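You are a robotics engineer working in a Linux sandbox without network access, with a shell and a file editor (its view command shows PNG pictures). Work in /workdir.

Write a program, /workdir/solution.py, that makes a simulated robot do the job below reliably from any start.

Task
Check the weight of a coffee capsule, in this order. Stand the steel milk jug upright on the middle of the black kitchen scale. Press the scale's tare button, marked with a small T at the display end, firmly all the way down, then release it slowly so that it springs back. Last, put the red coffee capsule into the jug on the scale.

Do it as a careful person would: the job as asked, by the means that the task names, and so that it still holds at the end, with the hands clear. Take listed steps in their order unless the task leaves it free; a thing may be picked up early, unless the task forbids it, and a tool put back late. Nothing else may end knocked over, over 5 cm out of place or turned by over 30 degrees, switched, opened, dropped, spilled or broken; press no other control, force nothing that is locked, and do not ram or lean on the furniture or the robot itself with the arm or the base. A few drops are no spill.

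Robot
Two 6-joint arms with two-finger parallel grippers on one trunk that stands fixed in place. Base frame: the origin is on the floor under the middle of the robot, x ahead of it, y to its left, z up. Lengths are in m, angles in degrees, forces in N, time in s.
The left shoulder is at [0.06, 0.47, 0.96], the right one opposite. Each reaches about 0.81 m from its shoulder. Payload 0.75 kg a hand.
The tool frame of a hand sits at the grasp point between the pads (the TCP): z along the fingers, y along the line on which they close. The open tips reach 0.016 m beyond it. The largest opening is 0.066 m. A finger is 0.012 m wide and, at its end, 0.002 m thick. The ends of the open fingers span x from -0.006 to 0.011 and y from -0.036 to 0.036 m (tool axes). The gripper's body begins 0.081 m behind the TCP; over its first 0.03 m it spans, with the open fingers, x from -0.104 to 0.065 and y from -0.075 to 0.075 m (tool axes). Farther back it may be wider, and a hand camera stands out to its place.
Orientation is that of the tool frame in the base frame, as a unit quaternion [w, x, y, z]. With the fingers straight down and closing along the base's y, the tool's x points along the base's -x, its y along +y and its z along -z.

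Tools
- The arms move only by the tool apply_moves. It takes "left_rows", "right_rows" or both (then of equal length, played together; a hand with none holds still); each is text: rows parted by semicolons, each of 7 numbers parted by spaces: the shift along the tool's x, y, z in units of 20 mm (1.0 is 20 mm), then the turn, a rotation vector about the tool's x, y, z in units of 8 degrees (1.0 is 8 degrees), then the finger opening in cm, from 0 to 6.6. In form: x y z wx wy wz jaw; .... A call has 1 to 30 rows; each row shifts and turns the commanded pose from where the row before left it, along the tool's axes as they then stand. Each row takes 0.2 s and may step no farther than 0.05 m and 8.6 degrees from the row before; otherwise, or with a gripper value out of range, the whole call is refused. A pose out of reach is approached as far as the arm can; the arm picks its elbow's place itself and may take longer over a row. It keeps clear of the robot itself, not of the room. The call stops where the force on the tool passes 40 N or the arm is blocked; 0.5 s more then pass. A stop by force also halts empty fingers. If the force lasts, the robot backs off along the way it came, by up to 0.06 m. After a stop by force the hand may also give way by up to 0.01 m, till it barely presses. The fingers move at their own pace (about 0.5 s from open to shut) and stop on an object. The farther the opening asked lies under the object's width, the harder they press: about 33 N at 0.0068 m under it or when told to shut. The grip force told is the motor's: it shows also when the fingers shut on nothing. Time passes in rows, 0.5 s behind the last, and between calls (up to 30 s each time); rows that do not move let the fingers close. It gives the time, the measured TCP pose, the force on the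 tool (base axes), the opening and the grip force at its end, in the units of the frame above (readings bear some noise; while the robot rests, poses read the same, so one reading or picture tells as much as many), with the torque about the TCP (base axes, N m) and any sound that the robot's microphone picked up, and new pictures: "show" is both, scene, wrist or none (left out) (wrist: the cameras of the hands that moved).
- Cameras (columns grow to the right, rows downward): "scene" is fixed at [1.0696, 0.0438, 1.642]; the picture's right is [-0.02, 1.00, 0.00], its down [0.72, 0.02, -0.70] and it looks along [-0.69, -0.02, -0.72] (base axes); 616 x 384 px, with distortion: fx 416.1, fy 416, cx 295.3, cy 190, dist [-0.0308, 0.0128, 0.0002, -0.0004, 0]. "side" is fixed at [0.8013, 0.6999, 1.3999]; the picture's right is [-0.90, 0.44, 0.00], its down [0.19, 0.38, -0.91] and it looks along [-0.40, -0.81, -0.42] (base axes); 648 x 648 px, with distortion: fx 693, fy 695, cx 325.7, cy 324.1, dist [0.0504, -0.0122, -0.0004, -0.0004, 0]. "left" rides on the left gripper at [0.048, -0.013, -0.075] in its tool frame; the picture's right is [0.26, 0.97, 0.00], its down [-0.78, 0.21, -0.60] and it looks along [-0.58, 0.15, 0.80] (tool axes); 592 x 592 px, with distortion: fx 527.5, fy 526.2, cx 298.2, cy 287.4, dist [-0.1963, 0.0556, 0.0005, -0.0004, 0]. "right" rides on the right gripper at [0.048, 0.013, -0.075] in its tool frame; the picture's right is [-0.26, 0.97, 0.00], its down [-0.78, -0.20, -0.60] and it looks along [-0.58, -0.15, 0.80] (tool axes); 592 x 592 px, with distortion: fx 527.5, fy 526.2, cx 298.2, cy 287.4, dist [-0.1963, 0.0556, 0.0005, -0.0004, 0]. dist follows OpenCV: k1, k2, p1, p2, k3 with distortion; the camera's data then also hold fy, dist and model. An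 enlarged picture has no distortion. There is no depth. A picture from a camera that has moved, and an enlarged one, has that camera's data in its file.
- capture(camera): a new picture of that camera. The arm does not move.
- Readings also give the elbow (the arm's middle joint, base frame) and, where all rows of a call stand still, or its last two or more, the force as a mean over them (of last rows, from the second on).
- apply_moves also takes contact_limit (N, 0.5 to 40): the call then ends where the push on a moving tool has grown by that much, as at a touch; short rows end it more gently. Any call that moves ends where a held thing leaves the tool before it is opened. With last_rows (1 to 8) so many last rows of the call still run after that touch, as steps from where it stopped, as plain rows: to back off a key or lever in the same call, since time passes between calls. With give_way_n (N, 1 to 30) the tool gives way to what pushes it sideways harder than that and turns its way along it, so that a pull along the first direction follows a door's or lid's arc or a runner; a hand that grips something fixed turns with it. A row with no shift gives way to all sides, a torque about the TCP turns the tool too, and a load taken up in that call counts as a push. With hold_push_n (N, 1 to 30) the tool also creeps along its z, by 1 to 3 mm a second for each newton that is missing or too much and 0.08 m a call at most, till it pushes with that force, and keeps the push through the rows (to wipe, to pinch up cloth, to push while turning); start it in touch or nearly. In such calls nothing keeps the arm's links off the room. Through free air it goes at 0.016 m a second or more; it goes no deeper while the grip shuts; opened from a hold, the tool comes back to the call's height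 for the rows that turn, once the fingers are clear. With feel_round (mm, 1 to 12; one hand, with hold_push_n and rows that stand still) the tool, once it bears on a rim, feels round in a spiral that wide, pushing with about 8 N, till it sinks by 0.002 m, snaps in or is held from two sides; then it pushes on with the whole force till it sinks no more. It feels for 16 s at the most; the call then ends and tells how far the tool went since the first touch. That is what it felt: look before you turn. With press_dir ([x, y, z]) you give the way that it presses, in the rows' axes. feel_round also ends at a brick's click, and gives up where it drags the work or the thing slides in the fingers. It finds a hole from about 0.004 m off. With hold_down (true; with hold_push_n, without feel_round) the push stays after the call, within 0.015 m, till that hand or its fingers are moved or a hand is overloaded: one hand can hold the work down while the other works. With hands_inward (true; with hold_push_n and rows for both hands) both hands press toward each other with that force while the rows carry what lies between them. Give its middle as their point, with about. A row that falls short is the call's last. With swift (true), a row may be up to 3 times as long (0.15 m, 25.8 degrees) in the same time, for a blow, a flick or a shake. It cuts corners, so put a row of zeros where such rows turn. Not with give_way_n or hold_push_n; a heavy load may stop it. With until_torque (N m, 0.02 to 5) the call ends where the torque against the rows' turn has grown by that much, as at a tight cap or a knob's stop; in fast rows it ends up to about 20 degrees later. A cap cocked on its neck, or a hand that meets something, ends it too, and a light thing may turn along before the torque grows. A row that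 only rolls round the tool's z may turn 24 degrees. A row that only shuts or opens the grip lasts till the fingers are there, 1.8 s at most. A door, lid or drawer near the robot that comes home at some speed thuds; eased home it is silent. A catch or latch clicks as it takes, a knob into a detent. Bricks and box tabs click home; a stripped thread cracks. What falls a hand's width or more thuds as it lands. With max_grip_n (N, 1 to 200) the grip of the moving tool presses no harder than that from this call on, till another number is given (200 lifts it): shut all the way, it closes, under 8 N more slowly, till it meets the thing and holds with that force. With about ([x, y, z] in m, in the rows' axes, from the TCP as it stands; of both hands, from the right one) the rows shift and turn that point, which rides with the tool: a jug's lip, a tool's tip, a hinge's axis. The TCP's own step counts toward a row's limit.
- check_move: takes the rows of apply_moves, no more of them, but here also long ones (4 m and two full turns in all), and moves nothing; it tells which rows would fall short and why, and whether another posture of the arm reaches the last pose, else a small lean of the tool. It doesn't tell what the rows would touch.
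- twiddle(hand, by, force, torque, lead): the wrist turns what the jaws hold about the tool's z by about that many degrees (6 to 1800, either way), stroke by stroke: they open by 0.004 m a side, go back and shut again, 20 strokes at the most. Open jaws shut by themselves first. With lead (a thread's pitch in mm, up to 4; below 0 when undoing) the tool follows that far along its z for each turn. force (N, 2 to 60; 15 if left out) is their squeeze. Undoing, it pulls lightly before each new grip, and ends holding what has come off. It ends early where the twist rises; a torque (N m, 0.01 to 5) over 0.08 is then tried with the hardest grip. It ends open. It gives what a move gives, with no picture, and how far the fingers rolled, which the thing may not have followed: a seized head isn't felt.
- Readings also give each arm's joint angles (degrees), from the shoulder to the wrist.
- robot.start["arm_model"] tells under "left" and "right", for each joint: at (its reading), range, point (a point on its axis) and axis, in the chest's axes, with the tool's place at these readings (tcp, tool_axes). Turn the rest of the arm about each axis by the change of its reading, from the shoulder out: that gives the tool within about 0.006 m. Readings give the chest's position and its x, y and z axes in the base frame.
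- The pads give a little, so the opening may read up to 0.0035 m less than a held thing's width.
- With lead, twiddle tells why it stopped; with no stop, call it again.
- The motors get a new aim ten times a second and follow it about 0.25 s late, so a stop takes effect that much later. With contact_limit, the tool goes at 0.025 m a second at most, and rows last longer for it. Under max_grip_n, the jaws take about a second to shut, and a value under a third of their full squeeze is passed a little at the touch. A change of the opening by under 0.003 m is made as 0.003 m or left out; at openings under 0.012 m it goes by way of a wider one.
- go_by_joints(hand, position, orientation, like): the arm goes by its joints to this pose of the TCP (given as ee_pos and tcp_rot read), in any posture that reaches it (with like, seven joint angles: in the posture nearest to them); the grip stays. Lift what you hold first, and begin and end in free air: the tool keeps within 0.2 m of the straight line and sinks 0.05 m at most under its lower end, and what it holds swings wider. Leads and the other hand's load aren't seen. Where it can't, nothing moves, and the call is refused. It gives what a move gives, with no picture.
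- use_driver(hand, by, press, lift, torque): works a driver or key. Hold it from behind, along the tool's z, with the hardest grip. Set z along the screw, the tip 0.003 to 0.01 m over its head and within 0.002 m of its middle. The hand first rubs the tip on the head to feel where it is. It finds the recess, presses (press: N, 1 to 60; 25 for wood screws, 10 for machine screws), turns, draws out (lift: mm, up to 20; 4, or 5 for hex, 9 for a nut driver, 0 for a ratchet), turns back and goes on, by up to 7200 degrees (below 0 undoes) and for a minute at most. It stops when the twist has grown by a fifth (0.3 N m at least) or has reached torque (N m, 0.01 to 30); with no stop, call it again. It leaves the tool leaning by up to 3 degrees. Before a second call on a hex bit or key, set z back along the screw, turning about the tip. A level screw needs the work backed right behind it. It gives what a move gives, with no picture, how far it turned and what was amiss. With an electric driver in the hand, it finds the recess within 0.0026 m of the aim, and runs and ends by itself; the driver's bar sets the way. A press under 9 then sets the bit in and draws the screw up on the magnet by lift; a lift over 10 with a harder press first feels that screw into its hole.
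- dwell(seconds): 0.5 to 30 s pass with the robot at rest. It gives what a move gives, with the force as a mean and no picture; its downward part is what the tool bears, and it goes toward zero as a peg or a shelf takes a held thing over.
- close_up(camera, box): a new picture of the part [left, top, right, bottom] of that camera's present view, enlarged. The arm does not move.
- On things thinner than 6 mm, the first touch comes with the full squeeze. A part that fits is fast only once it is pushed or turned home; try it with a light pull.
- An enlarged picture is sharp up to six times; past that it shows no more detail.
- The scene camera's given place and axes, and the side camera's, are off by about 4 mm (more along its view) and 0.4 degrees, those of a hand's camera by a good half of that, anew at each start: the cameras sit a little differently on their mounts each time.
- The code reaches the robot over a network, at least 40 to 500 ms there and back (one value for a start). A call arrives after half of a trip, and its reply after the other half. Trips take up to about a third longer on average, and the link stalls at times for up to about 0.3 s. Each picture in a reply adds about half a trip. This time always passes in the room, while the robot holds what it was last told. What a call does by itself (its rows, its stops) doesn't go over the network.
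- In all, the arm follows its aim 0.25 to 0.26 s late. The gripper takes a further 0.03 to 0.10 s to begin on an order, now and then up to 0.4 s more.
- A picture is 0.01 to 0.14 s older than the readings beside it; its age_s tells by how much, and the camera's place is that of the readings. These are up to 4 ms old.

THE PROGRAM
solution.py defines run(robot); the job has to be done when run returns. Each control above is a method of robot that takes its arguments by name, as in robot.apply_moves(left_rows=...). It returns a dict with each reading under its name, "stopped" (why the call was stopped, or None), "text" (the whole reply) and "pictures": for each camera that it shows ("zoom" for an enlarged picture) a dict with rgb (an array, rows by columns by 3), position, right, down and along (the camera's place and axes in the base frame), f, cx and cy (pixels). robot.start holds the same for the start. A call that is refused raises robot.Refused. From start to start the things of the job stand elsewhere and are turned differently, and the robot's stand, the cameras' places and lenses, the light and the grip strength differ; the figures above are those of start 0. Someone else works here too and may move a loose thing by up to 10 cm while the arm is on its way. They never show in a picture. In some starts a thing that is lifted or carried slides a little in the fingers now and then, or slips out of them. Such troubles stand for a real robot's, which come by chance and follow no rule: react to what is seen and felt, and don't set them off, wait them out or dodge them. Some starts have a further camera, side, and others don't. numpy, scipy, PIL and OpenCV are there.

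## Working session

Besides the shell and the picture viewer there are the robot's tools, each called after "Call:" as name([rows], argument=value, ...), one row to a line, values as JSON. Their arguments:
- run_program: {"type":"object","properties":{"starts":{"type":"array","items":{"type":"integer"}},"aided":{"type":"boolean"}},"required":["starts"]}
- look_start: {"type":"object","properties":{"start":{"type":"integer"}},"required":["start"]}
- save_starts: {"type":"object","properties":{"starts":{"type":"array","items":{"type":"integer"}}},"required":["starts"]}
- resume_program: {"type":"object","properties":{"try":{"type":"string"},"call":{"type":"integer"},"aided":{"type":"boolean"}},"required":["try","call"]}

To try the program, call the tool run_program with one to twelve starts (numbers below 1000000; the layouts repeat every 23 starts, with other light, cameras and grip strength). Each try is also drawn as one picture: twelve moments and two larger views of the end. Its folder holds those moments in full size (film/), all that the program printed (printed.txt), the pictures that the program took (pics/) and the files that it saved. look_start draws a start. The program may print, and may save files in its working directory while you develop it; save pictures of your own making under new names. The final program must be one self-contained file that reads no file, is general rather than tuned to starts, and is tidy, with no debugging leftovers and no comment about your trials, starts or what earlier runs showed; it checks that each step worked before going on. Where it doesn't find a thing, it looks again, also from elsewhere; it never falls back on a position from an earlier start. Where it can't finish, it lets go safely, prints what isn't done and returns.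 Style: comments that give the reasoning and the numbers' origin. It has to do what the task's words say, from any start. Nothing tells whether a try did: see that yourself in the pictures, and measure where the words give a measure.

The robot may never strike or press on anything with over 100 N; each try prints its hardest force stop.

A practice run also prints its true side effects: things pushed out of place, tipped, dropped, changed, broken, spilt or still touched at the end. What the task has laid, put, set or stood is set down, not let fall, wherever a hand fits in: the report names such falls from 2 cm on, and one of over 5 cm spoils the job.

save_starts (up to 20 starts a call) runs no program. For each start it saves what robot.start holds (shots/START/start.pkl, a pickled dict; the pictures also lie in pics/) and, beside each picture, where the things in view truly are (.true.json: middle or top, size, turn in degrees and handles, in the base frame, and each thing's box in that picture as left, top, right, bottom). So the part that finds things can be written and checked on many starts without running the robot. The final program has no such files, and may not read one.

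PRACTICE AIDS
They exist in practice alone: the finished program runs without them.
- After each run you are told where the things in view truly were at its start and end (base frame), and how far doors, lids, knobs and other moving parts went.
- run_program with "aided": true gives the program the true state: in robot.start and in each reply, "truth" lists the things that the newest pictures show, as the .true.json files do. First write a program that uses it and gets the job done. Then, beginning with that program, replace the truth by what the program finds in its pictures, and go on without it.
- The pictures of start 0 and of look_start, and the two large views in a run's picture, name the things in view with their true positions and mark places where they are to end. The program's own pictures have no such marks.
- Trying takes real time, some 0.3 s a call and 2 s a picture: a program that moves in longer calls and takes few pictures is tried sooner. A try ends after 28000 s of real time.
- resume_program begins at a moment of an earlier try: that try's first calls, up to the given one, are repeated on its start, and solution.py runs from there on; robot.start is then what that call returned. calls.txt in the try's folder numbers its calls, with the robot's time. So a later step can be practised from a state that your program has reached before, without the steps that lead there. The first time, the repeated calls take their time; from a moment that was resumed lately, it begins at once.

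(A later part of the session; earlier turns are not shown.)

```bash
cd /workdir; cat src/40_belief.py src/50_station.py
```

```text
# ---------------------------------------------------------------- what is where

class Belief:
    """A Kalman filter over the things' places and over what is wrong with the readings.

    The hands lie degrees off their readings, but mostly by a steady error in each joint. So
    every sighting corrects those errors along with the thing's place, and a hand's own last
    look decides where it stands against the thing that it is about to touch."""

    # Joint errors and a shift of the arm: these give the "2 to 6 degrees" of the robot's data.
    ARM = np.r_[np.array([0.8, 0.8, 0.8, 2.2, 2.2, 2.2]) * DEG, [0.002] * 3]
    # How much of that changes with posture, between two looks.
    DRIFT = np.r_[np.array([0.04, 0.06, 0.06, 0.15, 0.15, 0.15]) * DEG, [0.0004] * 3]
    FIXED_CAMERA = np.r_[0.004, 0.004, 0.006, [0.4 * DEG] * 3]     # from the robot's data
    HAND_CAMERA = FIXED_CAMERA / 2
    # What one sighting errs by, however sharp the picture: the shapes are not exact.
    SIGHTING = np.r_[[0.0006] * 3, 0.8 * DEG, 0.8 * DEG, 0.3 * DEG]
    # A thing's place is x, y, yaw, its foot's height over the table, and two tilts. When first
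    # found, it rests flat, or after a fall perhaps askew on the edge of something 2 cm high.
    FLAT = np.r_[0.03, 0.03, 20 * DEG, 0, 0, 0]
    ASKEW = np.r_[0.03, 0.03, 20 * DEG, 0.008, 10 * DEG, 10 * DEG]

    def __init__(self):
        # The worktop is first taken to lie 6 cm under the shoulders, give or take 2 cm.
        spreads = {"table": [0.02], "scale": self.FLAT, "jug": self.FLAT, "capsule": self.FLAT,
                   "scene camera": self.FIXED_CAMERA, "side camera": self.FIXED_CAMERA}
        for side in SHOULDER:
            spreads.update({side: self.ARM, f"{side} camera": self.HAND_CAMERA})
        ends = np.cumsum([len(spread) for spread in spreads.values()])
        self.part = {name: np.arange(end - len(spreads[name]), end)
                     for name, end in zip(spreads, ends)}
        self.cover = np.diag(np.concatenate(list(spreads.values())) ** 2)
        self.state = np.zeros(ends[-1])
        self.state[self.part["table"]] = SHOULDER["left"][Z] - 0.06
        self.found = {}                     # the things found, each with its outline as it rests

    def __getitem__(self, name):
        return self.state[self.part[name]]

    @property
    def table(self):
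        return self["table"][0]

    def thing(self, name):
        x, y, yaw, height, *tilt = self[name]
        return shift(x, y, self.table + height) @ turn(X, tilt[X]) @ turn(Y, tilt[Y]) @ turn(Z, yaw)

    def on_scale(self, name):
        """Whether a thing rests flat on the scale."""
        return abs(self[name][3] - SCALE_TOP) < 0.005 and norm(self[name][4:]) < 5 * DEG

    def tool(self, side, joints):
        """Where the tool truly is at these readings."""
        return shift(*self[side][6:]) @ forward(side, joints + self[side][:6])

    def joints(self, side, tool):
        """The readings at which the tool is truly at this pose."""
        return inverse(side, shift(*-self[side][6:]) @ tool) - self[side][:6]

    def camera(self, view):
        pose = view.pose
        if view.camera in SHOULDER:
            pose = self.tool(view.camera, inverse(view.camera, view.tool)) @ view.mount
        return pose @ from_step(self[f"{view.camera} camera"])

    def in_view(self, view, name):
        """A thing's pose in a camera's frame."""
        return np.linalg.inv(self.camera(view)) @ self.thing(name)

    def drift(self, side):
        self.cover[self.part[side], self.part[side]] += self.DRIFT ** 2

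    def put(self, name, spot, spread, outline):
        """Forgets a thing's place and takes this (x, y, yaw, height) for it."""
        part = self.part[name]
        self.state[part], self.found[name] = [*spot, 0, 0], outline
        self.cover[part, :] = self.cover[:, part] = 0
        self.cover[part, part] = np.square(spread)

    def expect(self, pose_now):
        """A pose that depends on the state, its slopes by the state, and its covariance."""
        state, pose, slopes = self.state, pose_now(), []
        for nudge in 1e-6 * np.eye(len(state)):
            self.state = state + nudge
            slopes.append(step_between(pose, pose_now()) / 1e-6)
        self.state, slopes = state, np.array(slopes).T
        return pose, slopes, slopes @ self.cover @ slopes.T

    def correct(self, slopes, spread, step, information):
        """The Kalman update, in a form that lets a picture tell nothing about some direction."""
        link = self.cover @ slopes.T
        self.state = self.state + link @ np.linalg.solve(spread, step)
        self.cover -= link @ np.linalg.solve(information @ spread + np.eye(6), information) @ link.T
        self.cover = (self.cover + self.cover.T) / 2

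    def see_fingers(self, view, opening):
        """Finds how a hand's camera sits against its fingers. Tells whether they showed."""
        guess, slopes, spread = self.expect(lambda: np.linalg.inv(
            view.mount @ from_step(self[f"{view.camera} camera"])))
        spread += np.diag(self.SIGHTING / 10) ** 2
        step, information, support, _ = view.fit(lambda eye: fingers_outline(opening), guess,
                                                 spread, guess, 0.005)
        if support > 0.7:
            self.correct(slopes, spread, step, information)
        return support > 0.7

    def sighting(self, view, name, start=None, reach=0.008, least_share=0.45):
        """Fits a thing's outline near its believed place. Gives the share of the outline that
        fits (0 if too little shows or the pose is implausible), the pose and the update."""
        guess, slopes, spread = self.expect(lambda: self.in_view(view, name))
        spread += np.diag(self.SIGHTING) ** 2
        step, information, support, share = view.fit(self.found[name], guess, spread,
                                                     guess if start is None else start, reach)
        # 25 is passed by chance once in 3000 times, with six degrees of freedom.
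        if share < least_share or step @ np.linalg.solve(spread, step) > 25:
            support = 0.0
        found = guess @ from_step(step)
        if name == "jug":                   # unlike a saucer or a cup, it is not white inside
            inside = view.project(place(found, rings([(0.85 * JUG_RIM, JUG_HEIGHT)])))
            support *= sample(view.white, inside[None]).mean() < 0.6
        return support, found, (slopes, spread, step, information)

    def candidates(self, view, name, centre, span, count):
        """The likeliest places of a thing within `span` of `centre`, on the table or on the
        scale, each as (x, y, yaw, height)."""
        camera, layers = self.camera(view), []
        for height in 0.0, SCALE_TOP:
            plane = np.r_[centre[:2], self.table + height + OUTLINE_HEIGHT[name]]
            grid, scores, yaws = view.search(name, camera, plane, span)
            # Seen flatter than 25 degrees, any round thing might pass for it.
            eye = camera[:3, 3] - grid
            scores = scores * (eye[..., Z] > np.sin(25 * DEG) * norm(eye))
            on_scale = np.zeros(scores.shape, bool)
            if name != "scale" and "scale" in self.found:
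                local = place(np.linalg.inv(self.thing("scale")), grid)
                on_scale = np.all(abs(local[..., :2]) < SCALE_HALF, axis=-1)
            layers.append((scores * (on_scale == (height > 0)), yaws))
            if not on_scale.any():
                break
        scores, yaws = np.swapaxes(layers, 0, 1)
        spots = []
        while len(spots) < count and scores.max() > 0:
            level, row, column = np.unravel_index(scores.argmax(), scores.shape)
            spots.append(np.r_[grid[row, column, :2], yaws[level, row, column], level * SCALE_TOP])
            scores[:, norm(grid - grid[row, column]) < 0.03] = 0
        return spots

    def guesses(self, name, spot):
        """The other ways that a thing may rest at a spot: turned otherwise, or fallen. Each
        has a handicap, since a fit with more freedom matches more by chance."""
        askew = np.r_[spot[:3], SCALE_TOP / 2]
        if name == "jug":
            yield 0.12, askew, self.ASKEW, jug_outline
            for yaw in np.arange(15, 360, 15) * DEG:
                yield 0.0, spot + (0, 0, yaw, 0), self.FLAT, jug_outline
                yield 0.12, askew + (0, 0, yaw, 0), self.ASKEW, jug_outline
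        if name == "capsule":
            yield 0.12, askew, self.ASKEW, capsule_outline
            yield 0.05, spot, self.FLAT, upturned_capsule_outline
            for yaw in np.arange(0, 360, 45) * DEG:
                yield 0.05, spot + (0, 0, yaw, 0), self.FLAT, lying_capsule_outline
                yield 0.15, askew + (0, 0, yaw, 0), self.ASKEW, lying_capsule_outline

    def seek(self, view, name, centre, span):
        """The best fit of a thing within `span` of `centre`, wherever it was believed to be:
        its score, the pose, the update, and the arguments of `put` that these go with."""
        def attempt(handicap, *guess):
            trial = copy.deepcopy(self)
            trial.put(name, *guess)
            support, found, update = trial.sighting(view, name)
            return support - handicap, found, update, guess

        fits = [attempt(0.0, spot, self.FLAT, OUTLINE[name])
                for spot in self.candidates(view, name, centre, span, 4)]
        best = max(fits, key=lambda fit: fit[0], default=[0.0] * 4)
        if 0.22 < best[0] < 0.85:           # neither hopeless nor beyond doubt
            fits += [attempt(*guess) for guess in self.guesses(name, best[3][0])]
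        return max(fits + [best], key=lambda fit: fit[0])

    def see(self, view, name, centre, span):
        """Seeks a thing within `span` of the point `centre` and takes in what the picture
        tells. Gives "there", "moved", or None if it is not found.
        True outlines fit by 0.6 to 0.95, chance ones by under 0.5."""
        known, kept = name in self.found, 0.0
        if known:
            kept, _, same = self.sighting(view, name, least_share=0.25)
        support, found, update, guess = self.seek(view, name, centre, span) if kept < 0.65 else [0] * 4
        if known and support > kept:
            # The thing may only seem out of place because the camera is not where it is read.
            again, _, better = self.sighting(view, name, found, 0.002)
            if again > kept:
                kept, same = again, better
        if kept > max(support - 0.1, 0.55):
            self.correct(*same)
            return "there"
        if support < 0.55:
            return None
        self.put(name, *guess)
        self.correct(*update)
        return "moved"


# ---------------------------------------------------------------- keeping clear

def hand_points(opening):
    """Points on the hand's surface, in tool axes: fingers, the bar that they slide on, the
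    housings that stand out to either side of it, and the wrist."""
    back = np.r_[np.arange(0, 0.033, 0.004), 0.05, 0.07]
    fingers = [finger_corners(opening, side, back).reshape(-1, 3) for side in (1, -1)]
    body = [(x, y, z) for x in (-0.035, 0, 0.035) for y in np.linspace(-0.075, 0.075, 7)
            for z in (-0.081, -0.111)]
    body += [(x, y, z) for y in (-0.024, 0.024) for x, z in (
        (0.056, -0.069), (0.068, -0.085), (-0.07, -0.083), (-0.104, -0.096), (-0.104, -0.12),
        (0.04, -0.15), (-0.04, -0.15), (0.04, -0.2), (-0.04, -0.2))]
    return np.concatenate(fingers + [body])


def box_gap(points, middle, half):
    """Distance from a box; below 0 inside it."""
    over = abs(points - middle) - half
    return norm(np.maximum(over, 0)) + np.minimum(over.max(axis=-1), 0)


def drum_gap(points, radius, height):
    """Distance from an upright cylinder on the origin; below 0 inside it."""
    return box_gap(np.stack([norm(points[..., :2]), points[..., Z]], axis=-1), 0, (radius, height))


def thing_gap(name, points):
    """Distance from a thing, for points in its own frame."""
    if name == "scale":
        return box_gap(points, 0, (*SCALE_HALF, BUTTON[Z]))
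    if name == "capsule":
        return drum_gap(points, CAPSULE_CUP[0, 0], CAPSULE_CUP[-1, 1])
    return np.minimum(drum_gap(points, JUG_FOOT, JUG_HEIGHT),       # with handle and spout
                      box_gap(points, (0.013, 0, 0.06), (0.061, HANDLE_RADIUS, 0.03)))


class FreeMap:
    """Where the worktop has been seen to be bare. All else counts as low clutter."""

    CLUTTER_HEIGHT = 0.022                  # a saucer's
    CELL, CORNER, SIZE = 0.003, np.array([0.1, -0.75]), (270, 500)      # all that the arms reach

    def __init__(self):
        self.bare = np.zeros(self.SIZE, np.uint8)
        self.room = np.zeros(self.SIZE)     # how far each cell is from one that is not bare

    def add(self, view, wood, camera, table):
        """A cell is bare if the sight lines through the space over it all end on `wood`."""
        cells = np.moveaxis(np.indices(self.SIZE), 0, -1) * self.CELL + self.CORNER
        bare = np.ones(self.SIZE, np.uint8)
        for height in table + np.linspace(0, self.CLUTTER_HEIGHT, 3):
            points = place(np.linalg.inv(camera), np.insert(cells, Z, height, axis=-1))
            bare &= sample(view.visible * wood, view.project(points)) > 0.5
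        # Each view is trimmed by what it may be off, or two together could wipe out a thin spoon.
        doubt = 0.003 if view.camera in SHOULDER else 0.009
        self.bare |= self.CELL * cv2.distanceTransform(bare, cv2.DIST_L2, 5) > doubt
        self.room = self.CELL * cv2.distanceTransform(self.bare, cv2.DIST_L2, 5)

    def gap(self, points, table):
        cells = np.clip(np.round((points[..., :2] - self.CORNER) / self.CELL), 0,
                        np.subtract(self.SIZE, 1)).astype(int)
        return np.maximum(self.room[cells[..., X], cells[..., Y]],
                          points[..., Z] - table - self.CLUTTER_HEIGHT)


# ---------------------------------------------------------------- moving among the things

class Mover:
    """Moves the hands to true poses, as the belief has them."""

    # Hands travel this high over the table, so that a held capsule passes 2 cm over the jug.
    TRAVEL_HEIGHT = SCALE_TOP + JUG_HEIGHT + 0.045

    def __init__(self, robot):
        self.robot, self.belief, self.free = robot, Belief(), FreeMap()
        self.arms = {side: Arm(robot, side) for side in SHOULDER}
        self.busy = None                    # the arm that is out of its parking place

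    def where(self, arm):
        return self.belief.tool(arm.side, arm.joints)

    def gap(self, points, ignore=()):
        """How far these points are from clutter and from the things known."""
        gaps = [thing_gap(name, place(np.linalg.inv(self.belief.thing(name)), points))
                for name in self.belief.found if name not in ignore]
        if "clutter" not in ignore:
            gaps.append(self.free.gap(points, self.belief.table))
        return np.min(gaps, axis=0)

    def clearance(self, arm, tools, opening, ignore=()):
        """The least gap of a hand at these poses, and of its forearm, a rod 7 cm thick."""
        waist, rise, bend = np.moveaxis(inverse(arm.side, tools)[..., :3], -1, 0)
        elbow = (shift(*SHOULDER[arm.side]) @ turn(Z, waist) @ turn(Y, -rise) @ shift(UPPER_ARM)
                 @ turn(Y, bend))
        forearm = place(elbow, np.outer(np.linspace(0, FOREARM, 7), (1, 0, 0)))
        return np.minimum(self.gap(place(tools, hand_points(opening)), ignore).min(axis=-1),
                          self.gap(forearm, ignore).min(axis=-1) - 0.035)

    def height(self, tools, opening):
        """How high the lowest point of a hand is over the table."""
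        return place(tools, hand_points(opening))[..., Z].min(axis=-1) - self.belief.table

    # Up and down is done by the shoulder alone. That works at any reach, where going straight
    # up would run out of arm, and the other joints' friction keeps them where they are.

    def lifted(self, arm, tools, height):
        joints = self.belief.joints(arm.side, tools)
        joints[..., RISE] += height / norm((tools @ TIPS)[..., :2, 3] - SHOULDER[arm.side][:2])
        return self.belief.tool(arm.side, joints)

    def raised(self, arm, joints):
        """These joint angles with the upper arm raised till the hand is at travel height."""
        options = joints + np.outer(np.arange(0, 50) * DEG, np.eye(6)[RISE])
        heights = self.height(self.belief.tool(arm.side, options), arm.jaw)
        return options[np.argmax(heights > self.TRAVEL_HEIGHT)]

    def follow(self, arm, path, pace, learn=True):
        path = np.array(path)
        if leeway(path).min() < min(-3 * DEG, leeway(arm.joints) - DEG):
            raise Trouble(f"the {arm.side} arm cannot reach that far")
        if self.busy is not arm:
            self.park()
            self.busy = arm
        for _ in range(3):
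            stopped = arm.follow(path, pace, learn)
            if not stopped:
                return
            # With the elbow nearly straight, the joints' friction alone can read as 40 N.
            if "force" not in stopped or arm.joints[BEND] > 40 * DEG:
                break
            path = path[norm(path - arm.joints).argmin():]
        raise Trouble(f"the {arm.side} arm {stopped}")

    def swing(self, arm, tool, pace=0.012, learn=True):
        """A short move with each joint turning evenly. Nothing is to be learnt about friction
        from a move that ends against something."""
        self.follow(arm, [self.belief.joints(arm.side, tool)], pace, learn)

    def rise(self, arm):
        self.follow(arm, [self.raised(arm, arm.joints)], 0.025)

    def travel(self, arm, tool):
        """Takes a hand to a pose: directly if that way is clear, else over the top."""
        goal = self.belief.joints(arm.side, tool)
        way = self.belief.tool(arm.side, np.linspace(arm.joints, goal, 20))
        gaps = np.minimum(self.clearance(arm, way, arm.jaw), self.height(way, arm.jaw))
        if gaps.min() > min(0.05, gaps[0] - 0.002, gaps[-1] - 0.002):
            self.follow(arm, [goal], 0.035)
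        else:
            count = int(abs(goal - arm.joints).max() / (15 * DEG)) + 3
            top = [self.raised(arm, joints) for joints in np.linspace(arm.joints, goal, count)]
            self.follow(arm, top + [goal], 0.04)

    def straight(self, arm, tool):
        """Moves the fingertips on a straight line, at 12 mm a row."""
        start, end = self.where(arm) @ TIPS, tool @ TIPS
        step = step_between(start, end)
        count = int(max(norm(step[:3]) / 0.012, norm(step[3:]) / (5 * DEG))) + 1
        poses = np.array([start @ from_step(step * (k + 1) / count) for k in range(count)])
        self.follow(arm, self.belief.joints(arm.side, poses @ np.linalg.inv(TIPS)), 0.04)

    def settle(self, arm, tool):
        """Goes straight to a pose and corrects what friction leaves, to 2 mm if it can."""
        for _ in range(4):
            self.straight(arm, tool)
            miss = norm((tool @ TIPS - self.where(arm) @ TIPS)[:3, 3])
            if miss < 0.002:
                return
        if miss > 0.007:
            raise Trouble(f"something holds the {arm.side} hand back")

    def parking(self, arm):
        """Ahead of its shoulder and high, where a hand is out of the way and out of sight."""
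        return hand_at(SHOULDER[arm.side] + (0.24, 0, 0.19), 0, 0)

    def park(self):
        if self.busy:
            self.travel(self.busy, self.parking(self.busy))
            self.busy = None
```

```bash
cd /workdir; cat src/55_looker.py src/60_planner.py
```

```text
# ---------------------------------------------------------------- looking for the things

class Looker(Mover):
    """Keeps the belief up to date with the fixed cameras and the hands' cameras."""

    # From this far a thing's outline fits between the open fingers in a hand's picture.
    VIEW_DISTANCE = {"scale": 0.33, "jug": 0.21, "capsule": 0.18}
    WORKTOP, WORKTOP_SPAN = np.array([0.5, 0.0]), 0.5       # a square round all that the arms reach

    def __init__(self, robot):
        super().__init__(robot)
        self.fixed_views = {camera: View(camera, robot.start["pictures"][camera])
                            for camera in ("scene", "side") if camera in robot.start["pictures"]}
        self.fingers_seen = set()
        self.refuted = []                   # (name, x, y) where a close look showed nothing

    def hand_view(self, arm):
        """A picture from a hand's camera, with its fingers blanked out."""
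        view = View(arm.side, self.robot.capture(camera=arm.side)["pictures"][arm.side])
        view.mount, view.tool = arm.mount, view.pose @ np.linalg.inv(arm.mount)
        if arm.side not in self.fingers_seen and self.belief.see_fingers(view, arm.opening):
            self.fingers_seen.add(arm.side)
        tool = np.linalg.inv(view.mount @ from_step(self.belief[f"{arm.side} camera"]))
        for side in 1, -1:
            corners = finger_corners(arm.opening, side, np.linspace(0, 0.06, 7)).reshape(-1, 3)
            view.hide(place(tool, corners), 5 if arm.side in self.fingers_seen else 20)
        self.belief.drift(arm.side)
        return view

    def fixed_view(self, camera):
        return View(camera, self.robot.capture(camera=camera)["pictures"][camera])

    def close_up(self, camera, point, span):
        """An enlarged picture of `span` metres round a point, with the busy hand blanked out.
        None if the camera does not cover that point."""
        whole = self.fixed_views[camera]
        to_camera = np.linalg.inv(self.belief.camera(whole))
        seen = place(to_camera, point[None])[0]
        pixel, radius = whole.project(seen) - View.PAD, whole.focal * span / norm(seen)
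        size = np.array(whole.visible.shape[::-1]) - 2 * View.PAD
        if np.any(pixel < 0) or np.any(pixel > size):
            return None
        box = np.clip([pixel - radius, pixel + radius], 0, size).astype(int).ravel().tolist()
        view = View(camera, self.robot.close_up(camera=camera, box=box)["pictures"]["zoom"])
        if self.busy:
            hand = hand_points(self.busy.opening)
            for part in hand[:, Z] > -0.04, hand[:, Z] < -0.03:     # the fingers and the body
                view.hide(place(to_camera @ self.where(self.busy), hand[part]), 8)
        return view

    def middle(self, name):
        return self.belief.thing(name)[:3, 3] + (0, 0, OUTLINE_HEIGHT[name])

    def past_jug(self, view):
        """The view without what the jug covers; its steel shows other things where they are not."""
        view = copy.copy(view)
        if "jug" in self.belief.found:
            body = rings([(JUG_FOOT + 0.004, 0), (JUG_FOOT + 0.004, JUG_HEIGHT)])
            view.hide(place(self.belief.in_view(view, "jug"), body), 3)
        return view

    def see(self, view, name, centre, span=0.15):
        """By default as far round as someone may have moved a thing, and half as much again."""
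        if view is None:
            return None
        return self.belief.see(view if name == "jug" else self.past_jug(view), name, centre, span)

    def map_clutter(self, view):
        wood = np.float32(view.wood > 0.28)
        if "capsule" in self.belief.found:      # known by its shape, so not clutter
            body = rings(np.r_[CAPSULE_FLANGE, CAPSULE_CUP] + (0.002, 0))
            wood = np.maximum(wood, view.cover(place(self.belief.in_view(view, "capsule"), body), 2))
        self.free.add(self.past_jug(view), wood, self.belief.camera(view), self.belief.table)

    def viewpoints(self, arm, point, distance):
        """Hand poses from which the camera sees a point between and ahead of the fingertips,
        the steepest view first."""
        heading, lean = combinations(np.arange(-60, 61, 15), np.arange(-15, 46, 5))
        tools = hand_at((0, 0, 0), bearing(point - SHOULDER[arm.side]) + heading, lean)
        cameras = tools @ arm.mount
        sight = cameras[:, :3, :3] @ np.array([0, -0.18, 1]) / np.hypot(0.18, 1)
        tools[:, :3, 3] += point - distance * sight - cameras[:, :3, 3]
        joints = self.belief.joints(arm.side, tools)
        good = (leeway(joints) > 3 * DEG) & (self.clearance(arm, tools, WIDE_OPEN) > 0.025)
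        order = np.argsort(abs(lean) + 0.3 * abs(heading)
                           + np.maximum(40 * DEG - joints[:, BEND], 0))
        return tools[order[good[order]]]

    def look_from(self, arm, tool):
        self.travel(arm, tool)
        if arm.jaw < WIDE_OPEN:
            arm.set_jaw(WIDE_OPEN)
        return self.hand_view(arm)

    def survey(self, name):
        """Seeks a thing all over the worktop with the fixed cameras. Tells whether it showed."""
        self.park()
        for camera in self.fixed_views:
            view = self.past_jug(self.fixed_view(camera))
            for x, y, _, height in self.belief.candidates(view, name, self.WORKTOP, self.WORKTOP_SPAN, 5):
                point = np.array([x, y, self.belief.table + height + OUTLINE_HEIGHT[name]])
                if any(name == other and norm(point[:2] - at) < 0.03 for other, at in self.refuted):
                    continue
                span = self.VIEW_DISTANCE[name] / 2
                if self.see(self.close_up(camera, point, span), name, point, 0.05):
                    return True
        return False

    def find(self, name):
        """Seeks a thing with the fixed cameras, then with the hands'."""
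        if self.survey(name):
            return
        # Each view from 0.35 m covers about 0.3 m of the worktop.
        for arm in self.arms.values():
            for x, y in (0.4, 0.4), (0.62, 0.4), (0.58, 0.15), (0.38, 0.15), (0.45, 0.0):
                point = np.array([x, y * np.sign(SHOULDER[arm.side][Y]), self.belief.table])
                for tool in self.viewpoints(arm, point, 0.38)[:1]:
                    if self.see(self.look_from(arm, tool), name, point, 0.25):
                        return
        raise Trouble(f"the {name} is nowhere to be seen")

    def inspect(self, arm, name):
        """Looks at a thing from close by, till it is seen where it was believed to be.
        If it does not show, looks from farther off. Gives the last view."""
        farther = False
        for _ in range(6):
            point = self.middle(name)
            tools = self.viewpoints(arm, point, self.VIEW_DISTANCE[name] + 0.12 * farther)
            if len(tools) == 0:
                break
            view = self.look_from(arm, tools[0])
            seen = self.see(view, name, point)
            if seen == "there" and not farther:
                self.map_clutter(view)
                return view
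            if seen is None and farther:
                self.refuted.append((name, point[:2]))
                break
            farther = seen is None
        del self.belief.found[name]
        raise Trouble(f"the {name} is not where it was thought to be")

    def check_unmoved(self, name):
        """A check by the scene camera, for when the hand's own has no view. It is good to some
        millimetres only, so it changes the belief only if the thing is 15 mm away or more."""
        before, point = copy.deepcopy(self.belief), self.middle(name)
        self.see(self.close_up("scene", point, 0.2), name, point)
        if norm(self.middle(name) - point) > 0.015:
            raise Trouble(f"the {name} has been moved")
        self.belief = before

    def confirm(self, arm, name):
        """The last look before a touch, from where the hand has lined up."""
        seen = self.see(self.hand_view(arm), name, self.middle(name))
        if seen == "moved":
            raise Trouble(f"the {name} has been moved")
        if seen is None:
            self.check_unmoved(name)

    def read_display(self, arm):
        """Reads the scale's display; from other sides as well, if glare hides it."""
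        point = place(self.belief.thing("scale"), np.array([[*DISPLAY, SCALE_TOP]]))[0]
        tools = self.viewpoints(arm, point, 0.22)
        for tool in tools[::len(tools) // 3 + 1]:
            view = self.look_from(arm, tool)
            self.see(view, "scale", self.middle("scale"))
            reading = view.read_display(self.belief.in_view(view, "scale"))
            if reading:
                return reading
        return None


# ---------------------------------------------------------------- choosing hands and grasps

APPROACH = 0.05                             # hands line up this far back along their fingers
LIFT = 0.055                                # clears the scale even if the jug slides 3 cm down
# The fingers come in about 1.5 cm off each side of the jug's wall, and 1 cm off the capsule's cup.
OPENING = {"jug": 0.036, "capsule": 0.046}
# Leaning adds reach; past 50 degrees the hand's camera would come down on the worktop.
LEANS = np.arange(0, 51, 5)


def jug_grasps():
    """Hand poses in the jug's frame, their leans and their costs.

    The jug is too wide for the hand, so its wall is pinched, clear of handle and spout. Held
    so, it stays upright if the grip falters; held by the handle, it would swing and tip over.
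    The hand leans along the wall, with the covered part of the pads centred on it. That part
    grows longer with the lean and the wall is curved, so a leaning hand goes in less deep."""
    azimuth, heading, lean = combinations(np.outer((1, -1), np.arange(50, 131, 10)).ravel(),
                                          (90, -90), LEANS)
    tips = np.stack(np.broadcast_arrays(JUG_RIM - 0.001, 0.008 * np.tan(lean) * np.sign(heading),
                                        JUG_HEIGHT - 0.023 + 0.009 * lean), axis=-1)
    return turn(Z, azimuth) @ hand_at(tips, heading, lean), lean, 0.3 * np.cos(azimuth) ** 2


def capsule_grasps(lying):
    """The same for the capsule: by its cup, with the tips 1 cm up, clear of the flange.
    On its side it is best taken across its axis, else along it."""
    heading, lean = combinations(np.arange(0, 360, 10), LEANS)
    costs = lying * (0.5 * np.sin(heading) ** 2 + 1.5 * np.sin(2 * heading) ** 2)
    return hand_at((0, 0, 0.015), heading, lean) @ shift(z=0.006), lean, costs


def lean_cost(name, lean, hanging=True):
    """Past 30 degrees the pads only wedge on the curved wall, and a hanging jug twists in them."""
    return 0.7 * lean + (name == "jug" and hanging) * np.maximum(lean / (6 * DEG) - 4.5, 0) ** 2


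class Planner(Looker):
    """Weighs the ways to do a step. A cost of 1 is a slight drawback, 4 a real risk."""

    RELAY_COST, WORST_COST = 2.0, 14.0
    YAWS = np.arange(0, 360, 15) * DEG

    def pan(self):
        return self.belief.thing("scale") @ shift(*PAN)

    def worker(self):
        """The arm that works at the scale: the one whose shoulder is nearer."""
        return min(self.arms.values(), key=lambda arm: norm(self.pan()[:3, 3] - SHOULDER[arm.side]))

    def strain(self, arm, tools):
        """The cost of reaching these poses and of lining up behind them. A stretched arm is
        less exact and reads much friction, so an elbow bend of 30 degrees costs 1."""
        joints = self.belief.joints(arm.side, np.stack([tools, tools @ shift(z=-APPROACH)]))
        spare = leeway(joints)
        cost = np.maximum(3 - joints[..., BEND] / (15 * DEG), 0) ** 2
        return np.where(spare > 0, cost + np.maximum(1 - spare / (10 * DEG), 0), np.inf).max(axis=0)

    def crowding(self, arm, tools, opening, ignore):
        """The cost of what is near a hand that comes to these poses and leaves them:
        1 for a gap of 1 cm, 4 for a touch."""
        lined_up = tools @ shift(z=-APPROACH)
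        stages = np.stack([tools, tools @ shift(z=-APPROACH / 2), lined_up,
                           self.lifted(arm, tools, LIFT), self.lifted(arm, lined_up, LIFT)])
        return np.maximum(2 - self.clearance(arm, stages, opening, ignore).min(axis=0) / 0.01, 0) ** 2

    def pick_costs(self, arm, name, ways):
        tools = self.belief.thing(name) @ ways
        costs = self.strain(arm, tools) + 0.4 * (arm is not self.busy)      # no idle change of arms
        near = np.isfinite(costs)
        if near.any():
            costs[near] += self.crowding(arm, tools[near], OPENING[name], [name])
        return costs

    def best_carry(self, arm, name, ways, costs, goals, goal_costs):
        """The cheapest pair of a grasp and a place to set the thing down with it."""
        chosen = np.argsort(costs)[:40 if len(goals) > 100 else None]
        here = self.belief.thing(name)
        start, stops, end = here[:2, 3], goals[:, :2, 3], self.pan()[:2, 3]
        detour = norm(stops - start) + norm(end - stops) - norm(end - start)
        turning = abs(wrap(bearing(goals[:, :3, X]) - bearing(here[:3, X])))
        totals = (costs[chosen, None] + self.strain(arm, goals @ ways[chosen, None])
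                  + goal_costs + detour / 0.3 + turning / (600 * DEG))
        way, goal = np.unravel_index(np.argsort(totals, axis=None)[:100], totals.shape)
        grasps = ways[chosen[way]]
        totals = totals[way, goal] + self.crowding(arm, goals[goal] @ grasps, OPENING[name], [name])
        best = totals.argmin()
        return totals[best], arm, grasps[best], goals[goal[best]]

    def pan_goals(self, short):
        """The jug's poses on the pan, or `short` of its middle toward the working arm, and
        their costs. The foot stays on the glass and off the display, and the handle should
        not stand in the way to the button."""
        scale = self.belief.thing("scale")
        toward = place(np.linalg.inv(scale), SHOULDER[self.worker().side][None])[0, :2] - PAN[:2]
        room = np.array([-DISPLAY[X] - DISPLAY_HALF[X], SCALE_HALF[Y]]) - JUG_FOOT - 0.005
        spot = np.clip(PAN[:2] + short * toward / norm(toward), -room, room)
        off_button = abs(wrap(self.YAWS - bearing(BUTTON - PAN)))
        return (scale @ shift(*spot, SCALE_TOP) @ turn(Z, self.YAWS),
                np.maximum(1 - off_button / (70 * DEG), 0) + self.RELAY_COST * (short > 0))

    def relay_goals(self, name):
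        """Poses on bare worktop where the working arm can take a thing over, with their costs."""
        worker, (x, y) = self.worker(), np.mgrid[0.2:0.75:0.02, -0.5:0.5:0.02].reshape(2, -1)
        spots = shift(x, y, self.belief.table)
        radius, grip = (JUG_FOOT, 0.07) if name == "jug" else (CAPSULE_FLANGE[0, 0], 0.01)
        room = self.gap(spots[:, :3, 3], [name]) - radius
        heading = bearing(spots[:, :3, 3] - SHOULDER[worker.side])
        costs = np.maximum(2.5 - room / 0.02, 0) ** 2 + np.min([
            self.strain(worker, spots @ hand_at((0, 0, grip), heading, lean)) + lean_cost(name, lean)
            for lean in LEANS * DEG], axis=0)
        good = (room > 0.015) & (costs < self.WORST_COST / 2)
        # With handle and spout in line with that arm, the wall is free on both sides.
        costs = costs[good, None] + 0.3 * np.sin(self.YAWS - heading[good, None]) ** 2
        return (spots[good, None] @ turn(Z, self.YAWS)).reshape(-1, 4, 4), costs.ravel()

    def plan(self, name):
        """The next move of a thing: the arm, the grasp, and the pose to set it down at, which
        is None for the jug's inside. If the working arm cannot well take the thing and bring
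        it there in one go, either arm first puts it where it can. A jug that stands on the
        scale is slid, so that a leaning hand can take it the last bit to a far pan."""
        worker, sliding = self.worker(), name == "jug" and self.belief.on_scale(name)
        ways, leans, costs = (jug_grasps() if name == "jug" else
                              capsule_grasps(self.belief.found[name] is lying_capsule_outline))
        picks = {arm: costs + lean_cost(name, leans, not sliding) + self.pick_costs(arm, name, ways)
                 for arm in self.arms.values()}
        direct = picks[worker].min()
        options = [(direct, worker, ways[picks[worker].argmin()], None)]
        if not sliding and direct > self.RELAY_COST + min(pick.min() for pick in picks.values()):
            goals, onward = self.relay_goals(name)
            options += [self.best_carry(arm, name, ways, pick, goals, onward + self.RELAY_COST)
                        for arm, pick in picks.items() if len(goals) and np.isfinite(pick.min())]
        if name == "jug" and direct == min(option[0] for option in options) < np.inf:
            options = [self.best_carry(worker, name, ways, picks[worker], *self.pan_goals(short))
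                       for short in ((0.0,) if sliding else (0.0, 0.035, 0.06))]
        cost, *move = min(options, key=lambda option: option[0])
        if cost > self.WORST_COST:
            raise Trouble(f"neither hand has a safe way to move the {name}")
        return move

    def plan_press(self, arm):
        """The pose, in the scale's frame, with the shut fingertips' lowest edge on the button."""
        scale = self.belief.thing("scale")
        button = place(scale, BUTTON[None])[0]
        heading, lean, roll = combinations(np.arange(-45, 46, 15), np.arange(10, 51, 5),
                                           np.arange(-60, 61, 20))
        tools = hand_at(button, bearing(button - SHOULDER[arm.side]) + heading, lean, roll)
        corners = place(tools, np.concatenate([finger_corners(0, side, 0) for side in (1, -1)]))
        lowest = np.exp((button[Z] - corners[..., Z:]) / 0.001)     # those within a millimetre count
        tools[:, :3, 3] += button - (corners * lowest).sum(axis=1) / lowest.sum(axis=1)
        costs = (self.strain(arm, tools) + lean + 0.5 * abs(roll) + 0.2 * abs(heading)
                 + self.crowding(arm, tools, 0.03, ["scale", "clutter"]))
        if costs.min() > self.WORST_COST:
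            raise Trouble("the hand has no safe way to the tare button")
        return np.linalg.inv(scale) @ tools[costs.argmin()]

    def plan_drop(self, arm, opening):
        """The pose with the capsule as deep in the jug as the fingers go at this opening.
        They widen too fast to reach the bottom."""
        mouth = self.middle("jug")
        heading, lean = combinations(np.arange(-30, 31, 15), np.arange(0, 66, 5))
        tools = hand_at(mouth, bearing(mouth - SHOULDER[arm.side]) + heading, lean) @ shift(z=0.007)
        points = place(tools, hand_points(opening)) - mouth
        # All that comes within 6 mm of the wall, or over the handle, stays 4 mm over the rim.
        radius = norm(points[..., :2])
        over_jug = (radius > JUG_RIM - 0.006) & (radius < HANDLE[:, 0].max() + 0.015)
        depth = np.where(over_jug, points[..., Z], np.inf).min(axis=1) - 0.004
        tools[:, Z, 3] -= depth
        costs = self.strain(arm, tools) - depth / 0.02 + 0.2 * abs(heading)
        if costs.min() > self.WORST_COST:
            raise Trouble("the hand cannot reach into the jug")
        return tools[costs.argmin()]
```

```bash
cd /workdir; cat src/70_job.py; cat dev/dbg.py dev/p1.py dev/x3.py dev/build.sh
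```

```text
# ---------------------------------------------------------------- the job

class Job(Planner):
    # The squeeze: all there is for the steel jug, little for the thin capsule.
    SQUEEZE = {"jug": 200, "capsule": 8}
    # What the opening reads on the jug's wall, and on the capsule's cup or flange.
    HELD_WIDTH = {"jug": (0.0012, 0.011), "capsule": (0.017, 0.040)}
    # How well a thing's place is known after it has been set down: it may have slid in the grip.
    SET_DOWN = (0.008, 0.008, 10 * DEG, 0, 0, 0)

    def __init__(self, robot):
        super().__init__(robot)
        self.tared = self.loaded = False

    def holds(self, arm, name):
        least, most = self.HELD_WIDTH[name]
        return arm.jaw == 0 and least < arm.opening < most

    def check_hold(self, arm, name):
        if not self.holds(arm, name):
            raise Trouble(f"the {name} is not in the fingers")

    def let_go(self, arm, name):
        arm.set_jaw(OPENING[name])
        self.straight(arm, self.where(arm) @ shift(z=-APPROACH))

    def grasp(self, arm, name, grasp):
        self.travel(arm, self.belief.thing(name) @ grasp @ shift(z=-APPROACH))
        self.confirm(arm, name)
        arm.set_jaw(OPENING[name])
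        self.settle(arm, self.belief.thing(name) @ grasp)
        arm.set_jaw(0, self.SQUEEZE[name])
        if not self.holds(arm, name):
            self.let_go(arm, name)
            self.belief.put(name, self.belief[name][:4], self.SET_DOWN, self.belief.found[name])
            raise Trouble(f"the fingers missed the {name}")

    def carry_level(self, arm, grasp, goal, height):
        """Takes the jug to over `goal`, upright and low. The wrist goes straight, which keeps
        it in reach, while the hand turns the way that its roll joint allows."""
        start = self.where(arm) @ np.linalg.inv(grasp)
        start = shift(*start[:2, 3], goal[Z, 3]) @ turn(Z, bearing(start[:3, X]))
        wrists = np.array([start, goal]) @ grasp @ shift(z=-HAND_LENGTH)
        waist = bearing(wrists[:, :3, 3] - SHOULDER[arm.side])
        yaw = np.diff(waist + wrap(bearing(-wrists[:, :3, X]) - waist))[0]
        count = int(max(abs(yaw) / (6 * DEG), norm(goal[:3, 3] - start[:3, 3]) / 0.02)) + 2
        path = turn(Z, np.linspace(0, yaw, count)) @ wrists[0]
        path[:, :3, 3] = np.linspace(*wrists[:, :3, 3], count)
        tools = self.lifted(arm, path @ shift(z=HAND_LENGTH), height)
        self.follow(arm, self.belief.joints(arm.side, tools), 0.03)

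    def set_down(self, arm, name, grasp, goal, sliding=False):
        """Brings a held thing to stand at `goal`; the fingers still hold it."""
        tool, height = goal @ grasp, SCALE_TOP * (goal[Z, 3] > self.belief.table + SCALE_TOP / 2)
        if name == "jug":
            self.carry_level(arm, grasp, goal, 0.002 if sliding else LIFT - height)
        else:
            self.travel(arm, self.lifted(arm, tool, LIFT))
        self.check_hold(arm, name)
        if not sliding:
            self.swing(arm, self.lifted(arm, tool, 0.015))
        # Aiming 5 mm too low makes sure of the touch; the soft arm presses with some 4 N.
        self.swing(arm, self.lifted(arm, tool, -0.005), 0.004, learn=False)
        self.belief.put(name, [*goal[:2, 3], bearing(goal[:3, X]), height], self.SET_DOWN, OUTLINE[name])
        if height:
            self.check_unmoved("scale")

    def put_into_jug(self, arm):
        opening = arm.opening + 0.008       # the pads give by up to 3.5 mm; the rest frees it
        tool = self.plan_drop(arm, opening)
        self.rise(arm)
        self.travel(arm, self.lifted(arm, tool, 0.06))
        self.check_unmoved("jug")
        self.swing(arm, self.lifted(arm, tool, 0.035))
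        self.check_hold(arm, "capsule")
        self.settle(arm, tool)
        arm.set_jaw(opening)
        self.rise(arm)

    def move(self, name):
        """Moves a thing one stage on. What has become of it, the next step's looks will tell."""
        self.park()
        self.free = FreeMap()
        for camera in self.fixed_views:
            self.map_clutter(self.fixed_view(camera))
        arm = self.plan(name)[0]
        if arm is self.worker():
            self.inspect(arm, "scale" if name == "jug" else "jug")
            if name == "capsule" and not self.jug_centred():
                return
        self.inspect(arm, name)
        best_arm, grasp, goal = self.plan(name)
        if best_arm is not arm:
            return
        self.grasp(arm, name, grasp)
        origin, sliding = self.belief.thing(name), name == "jug" and self.belief.on_scale(name)
        del self.belief.found[name]
        try:
            if not sliding:
                self.swing(arm, self.lifted(arm, origin @ grasp, LIFT))
            self.check_hold(arm, name)
            if goal is None:
                self.put_into_jug(arm)
            else:
                self.set_down(arm, name, grasp, goal, sliding)
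                self.let_go(arm, name)
        except Trouble:
            self.belief.found.pop(name, None)
            if self.holds(arm, name):       # where it came from, there is room and the arm reaches
                self.swing(arm, self.lifted(arm, self.where(arm), 0.03))
                self.set_down(arm, name, grasp, origin)
                self.let_go(arm, name)
            raise

    def jug_centred(self):
        """Within 1 cm of the pan's middle; once tared, it is left alone up to 2 cm."""
        off = norm(self.belief.thing("jug")[:3, 3] - self.pan()[:3, 3])
        return self.belief.on_scale("jug") and off < (0.02 if self.tared else 0.01)

    def jug_seen_centred(self):
        self.inspect(self.worker(), "jug")
        self.inspect(self.worker(), "scale")
        return self.jug_centred()

    def tare(self):
        arm = self.worker()
        press = self.plan_press(arm)
        self.travel(arm, self.lifted(arm, self.belief.thing("scale") @ press, LIFT))
        self.confirm(arm, "scale")
        arm.set_jaw(0)
        tool = self.belief.thing("scale") @ press
        self.settle(arm, self.lifted(arm, tool, 0.008))
        # The button goes down by 2 mm. The arm gives about 1.4 mm for each newton, so aiming
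        # 15 mm under its top holds it on its stop with 9 N. The release is at 5 mm a second.
        arm.heard = ""
        self.swing(arm, self.lifted(arm, tool, -0.015), 0.002, learn=False)
        self.swing(arm, self.lifted(arm, tool, 0.008), 0.001, learn=False)
        clicked = "click" in arm.heard
        self.rise(arm)
        if not clicked:
            raise Trouble("the tare button did not click")
        if self.read_display(arm) == "weight":
            raise Trouble("the display has not gone to zero")
        self.tared = True

    def capsule_in_jug(self):
        """The jug's wall can hide the capsule from every camera. So it counts as inside
        when the display has left zero and it is not seen lying anywhere else."""
        arm = self.worker()
        if self.read_display(arm) == "zero":
            return False
        view = self.inspect(arm, "jug")
        return not (self.see(view, "capsule", self.middle("jug")) or self.survey("capsule"))

    def step(self):
        """Does the next thing that is due. Tells whether the job is done."""
        for name in "scale", "jug":
            if name not in self.belief.found:
                self.find(name)
        if "capsule" not in self.belief.found and not self.loaded:
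            self.loaded = self.tared and self.capsule_in_jug()
            if not self.loaded:
                self.find("capsule")
        if self.loaded and self.jug_centred():
            return True
        if not self.jug_centred():
            self.tared = self.loaded        # an empty jug that is set anew is tared anew
            self.move("jug")
        elif self.tared and not self.loaded:
            self.move("capsule")
        elif self.jug_seen_centred():
            self.tare()
        return False

    def back_off(self):
        """Lets go of anything still held, low over the worktop, and lifts the hand clear."""
        arm = self.busy
        if arm:
            for name in self.HELD_WIDTH:
                if self.holds(arm, name):
                    low = 0.068 if name == "jug" else 0.01      # the tips' height in a grasp
                    drop = (self.where(arm) @ TIPS)[Z, 3] - self.belief.table - low
                    self.swing(arm, self.lifted(arm, self.where(arm), -drop), 0.006, learn=False)
                    self.let_go(arm, name)
            self.rise(arm)

    def not_done(self):
        standing = {"scale", "jug"} <= self.belief.found.keys() and self.jug_centred()
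        steps = {"the jug is not on the middle of the scale": standing,
                 "the scale is not tared": self.tared, "the capsule is not in the jug": self.loaded}
        return [text for text, done in steps.items() if not done]

    def work(self):
        for arm in self.arms.values():
            arm.go_by_joints(self.parking(arm))
        # The job takes four to six steps; the rest is for troubles, but not one over and over.
        troubles = []
        for _ in range(25):
            try:
                self.back_off()
                if self.step():
                    break
            except (Trouble, self.robot.Refused) as trouble:
                print(f"Trouble: {trouble}.")
                troubles.append(str(trouble))
                if troubles.count(str(trouble)) == (1 if 'nowhere' in str(trouble) else 4):
                    break


def run(robot):
    job = Job(robot)
    job.work()
    try:
        job.back_off()
        job.park()
    except (Trouble, robot.Refused) as trouble:
        print(f"The hand could not be parked: {trouble}.")
    missing = job.not_done()
    print("Not done: " + "; ".join(missing) + "." if missing else "Done.")


# ================= development only
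import pickle as _pickle, time
np.set_printoptions(linewidth=200, suppress=True, precision=1)
DBG = open('debug.txt', 'w'); LOG = []; SEES = []; SPY = []
def say(*a): print(*a, file=DBG, flush=True)
def truth_of(things):
    out = {}
    for t in things:
        y = t.get('yaw', 0) * DEG
        if t['name'] == 'milk pitcher': out['jug'] = np.r_[np.array(t['centre'][:2]) - .0175 * np.array([np.cos(y), np.sin(y)]), y]; out['jugzt'] = (t['centre'][2], t['tilt'])
        if t['name'] == 'coffee capsule': out['capsule'] = np.r_[t['centre'][:2], 0]; out['capzt'] = (t['centre'][2], t['tilt'])
        if t['name'] == 'kitchen scale pan': y += np.pi / 2; out['scale'] = np.r_[np.array(t['top'][:2]) - .018 * np.array([np.cos(y), np.sin(y)]), y]
        if 'tare' in t['name']: out['button'] = t['now']
    return out
class Spy:
    def __init__(s, r):
        s.r = r; s.start = r.start; s.Refused = r.Refused; s.truth = truth_of(r.start.get('truth', [])); s.clock = 0; s.last = r.start; LOG.append(('start', {}, r.start))
    def __getattr__(s, n):
        def call(**kw):
            try: rep = getattr(s.r, n)(**kw)
            except s.Refused as e: say('  REFUSED', n, e); raise
            s.truth.update(truth_of(rep.get('truth', []))); s.clock = rep.get('clock', s.clock)
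            if 'left_ee_pos' in rep: s.last = rep
            LOG.append((n, kw, rep))
            if rep.get('stopped'): say('  STOP', len(LOG) - 1, rep['stopped'])
            if rep.get('heard'): say('  SOUND', len(LOG) - 1, rep['heard'])
            return rep
        return call
_follow = Arm.follow
def follow(s, path, *a, **k):
    r = _follow(s, path, *a, **k); g = forward(s.side, path[-1])
    say(f'  #{len(LOG)-1} t{s.robot.clock:.0f} {s.side} to', np.round((g @ TIPS)[:3, 3] * 1000), 'miss', (s.tool @ TIPS - g @ TIPS)[:3, 3] * 1000, 'bend', round(s.joints[2] / DEG), 'open', round(s.opening * 1000, 1), 'F', s.robot.last[s.side + '_ft_force'])
    return r
Arm.follow = follow
FITS = []; _fit = View.fit
def fit(s, *a):
    r = _fit(s, *a); FITS.append(f'{r[2]:.2f}/{r[3]:.1f}'); return r
View.fit = fit
def _dump(b):
    d = copy.deepcopy(b).__dict__; d['found'] = {k: v.__name__ for k, v in d['found'].items()}; return d
_see = Belief.see
def see(s, view, name, centre, span):
    FITS.clear(); old = s[name].copy(); pre = copy.deepcopy(s); r = _see(s, view, name, centre, span)
    t = SPY[0].truth.get(name); e = None
    if t is not None: e = (s[name][:3] - t); e = np.array([e[0] * 1000, e[1] * 1000, wrap(e[2]) / DEG])
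    ch = s[name] - old
    say(f' #{len(LOG)-1} SEE {view.camera} {name} {r}', ' '.join(FITS[:3]) + (f' ..{len(FITS)} max {max(FITS)}' if len(FITS) > 3 else ''), (s.found[name].__name__[:5] + f' z{s[name][3]*1000:.0f} tilt{norm(s[name][4:])/DEG:.0f}' if r == 'moved' else ''), 'chg', np.array([ch[0] * 1000, ch[1] * 1000, wrap(ch[2]) / DEG]), 'err', e, 'table', round(s.table * 1000, 1))
    SEES.append(dict(call=len(LOG) - 1, name=name, centre=centre, span=span, pre=_dump(pre), post=_dump(s), ok=r, camera=view.camera,
                     mount=getattr(view, 'mount', None), visible=np.packbits(view.visible > .5), truth=dict(SPY[0].truth)))
    return r
Belief.see = see
def traced(cls, name, show):
    old = getattr(cls, name)
    def new(s, *a, **k):
        try: r = old(s, *a, **k)
        except Trouble as e:
            if name == 'step': say('TROUBLE', e)
            raise
        text = show(s, a, r)
        if text is not None: say(name.upper(), f'#{len(LOG)-1}', text)
        return r
    setattr(cls, name, new)
def _desc(s, arm, tool):
    q = s.belief.joints(arm.side, tool); return 'lean%.0f bend%.0f roll%.0f' % (np.arccos(-tool[2, 2]) / DEG, q[2] / DEG, q[5] / DEG)
traced(Job, 'step', lambda s, a, r: None)
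traced(Job, 'plan', lambda s, a, r: f"{a[0]} {r[0].side} {_desc(s, r[0], s.belief.thing(a[0]) @ r[1])} gap {1000 * s.clearance(r[0], s.belief.thing(a[0]) @ r[1], OPENING[a[0]], [a[0]]):.0f} -> " + ('jug' if r[2] is None else f"{r[2][:3, 3] * 1000} yaw {bearing(r[2][:3, 0]) / DEG:.0f}"))
traced(Job, 'plan_press', lambda s, a, r: _desc(s, a[0], s.belief.thing('scale') @ r))
traced(Job, 'plan_drop', lambda s, a, r: _desc(s, a[0], r))
traced(Job, 'jug_seen_centred', lambda s, a, r: f"{r} {(s.belief.thing('jug') - s.pan())[:2, 3] * 1000}")
traced(Job, 'grasp', lambda s, a, r: f"{a[1]} opening {a[0].opening * 1000:.1f}")
traced(View, 'read_display', lambda s, a, r: str(r))
_run = run
def run(robot):
    robot = Spy(robot); SPY.append(robot)
    try: _run(robot)
    except Exception:
        import traceback; print(traceback.format_exc())
    say('END clock', robot.clock, 'calls', len(LOG))
    _pickle.dump(dict(log=LOG, sees=SEES), open('log.pkl', 'wb'))
from tv import *
class R:
    Refused=ValueError
    def __init__(s,d): s.start=d
ims=[]
for s in (eval(sys.argv[1]) if len(sys.argv)>1 else range(23)):
    d=pickle.load(open(f'shots/{s}/start.pkl','rb'));t=truth(json.load(open(f'shots/{s}/pics/000_scene.true.json'))['things'])
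    j=Job(R(d));b=j.belief;b.state[0]=.9
    for n in('scale','jug','capsule'): b.put(n,[*t[n],0],[.003,.003,.02,0,0,0],OUTLINE[n])
    for v in j.fixed_views.values(): j.map_clutter(v)
    im=np.dstack([np.uint8(np.clip(j.free.room/.08,0,1)*200+55*(j.free.room>0))]*3).copy()
    px=lambda p:tuple(int(a) for a in ((np.array(p[:2])-j.free.CORNER)/j.free.CELL)[::-1])
    o=[];t0=time.time()
    def desc(arm,tool):
        q=b.joints(arm.side,tool);return 'lean%.0f bend%.0f roll%.0f gap%.0f'%(np.arccos(-tool[2,2])/DEG,q[2]/DEG,q[5]/DEG,1000*j.clearance(arm,tool,OPENING[n],[n]))
    for n in('jug','capsule'):
        cv2.circle(im,px(b[n]),13 if n=='jug' else 6,(255,0,0),1)
        for k in range(4):
            try: arm,g,goal=j.plan(n)
            except Trouble as e: o.append(str(e));break
            j.busy=arm
            o.append(f"| {n} {arm.side} [{desc(arm,b.thing(n)@g)}]")
            if goal is None:
                T=j.plan_drop(arm,.035);o.append(f'-> drop [{desc(arm,T)}] tips z {((T@TIPS)[2,3]-j.middle("jug")[2])*1000:.0f}');break
            h=SCALE_TOP*(goal[2,3]>.91);o.append(f'-> {goal[:2,3]} yaw {bearing(goal[:3,0])/DEG:.0f} [{desc(arm,goal@g)}]')
            b.put(n,[*goal[:2,3],bearing(goal[:3,0]),h],[.003,.003,.02,0,0,0],OUTLINE[n]);cv2.circle(im,px(b[n]),13 if n=='jug' else 6,(0,160,255),2)
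            if h and j.jug_centred():
                T=b.thing('scale')@j.plan_press(arm);q=b.joints(arm.side,T);o.append('press lean%.0f bend%.0f roll%.0f gap%.0f'%(np.arccos(-T[2,2])/DEG,q[2]/DEG,q[5]/DEG,1000*j.clearance(arm,T,0,['scale','clutter'])));break
    print(s,'%.1fs'%(time.time()-t0),*o);ims.append(im[20:,80:420])
mont(ims,5,340,'dev/m0.png',250)
from tv import *
class R:
    Refused=ValueError
    def __init__(s,d): s.start=d
_bc=Job.best_carry
def bc(s,arm,name,ways,costs,goals,gc):
    r=_bc(s,arm,name,ways,costs,goals,gc); print('  carry',arm.side,'pickmin %.2f'%costs.min(),len(goals),'gcmin %.2f'%gc.min(),'total %.2f'%r[0],r[3][:2,3]); return r
Job.best_carry=bc
for s in 0,17:
    d=pickle.load(open(f'shots/{s}/start.pkl','rb'));t=truth(json.load(open(f'shots/{s}/pics/000_scene.true.json'))['things']); print(t)
    j=Job(R(d));b=j.belief;b.state[0]=.9
    for n in('scale','jug','capsule'): b.put(n,[*t[n],0],[.003,.003,.02,0,0,0],OUTLINE[n])
    for v in j.fixed_views.values(): j.map_clutter(v)
    try: j.plan('jug')
    except Trouble as e: print(e)
#!/bin/bash
# usage: build.sh [appendix files...]
cd /workdir; cat src/[0-9]*.py > dev/sol.py; cat dev/sol.py "$@" > solution.py
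```

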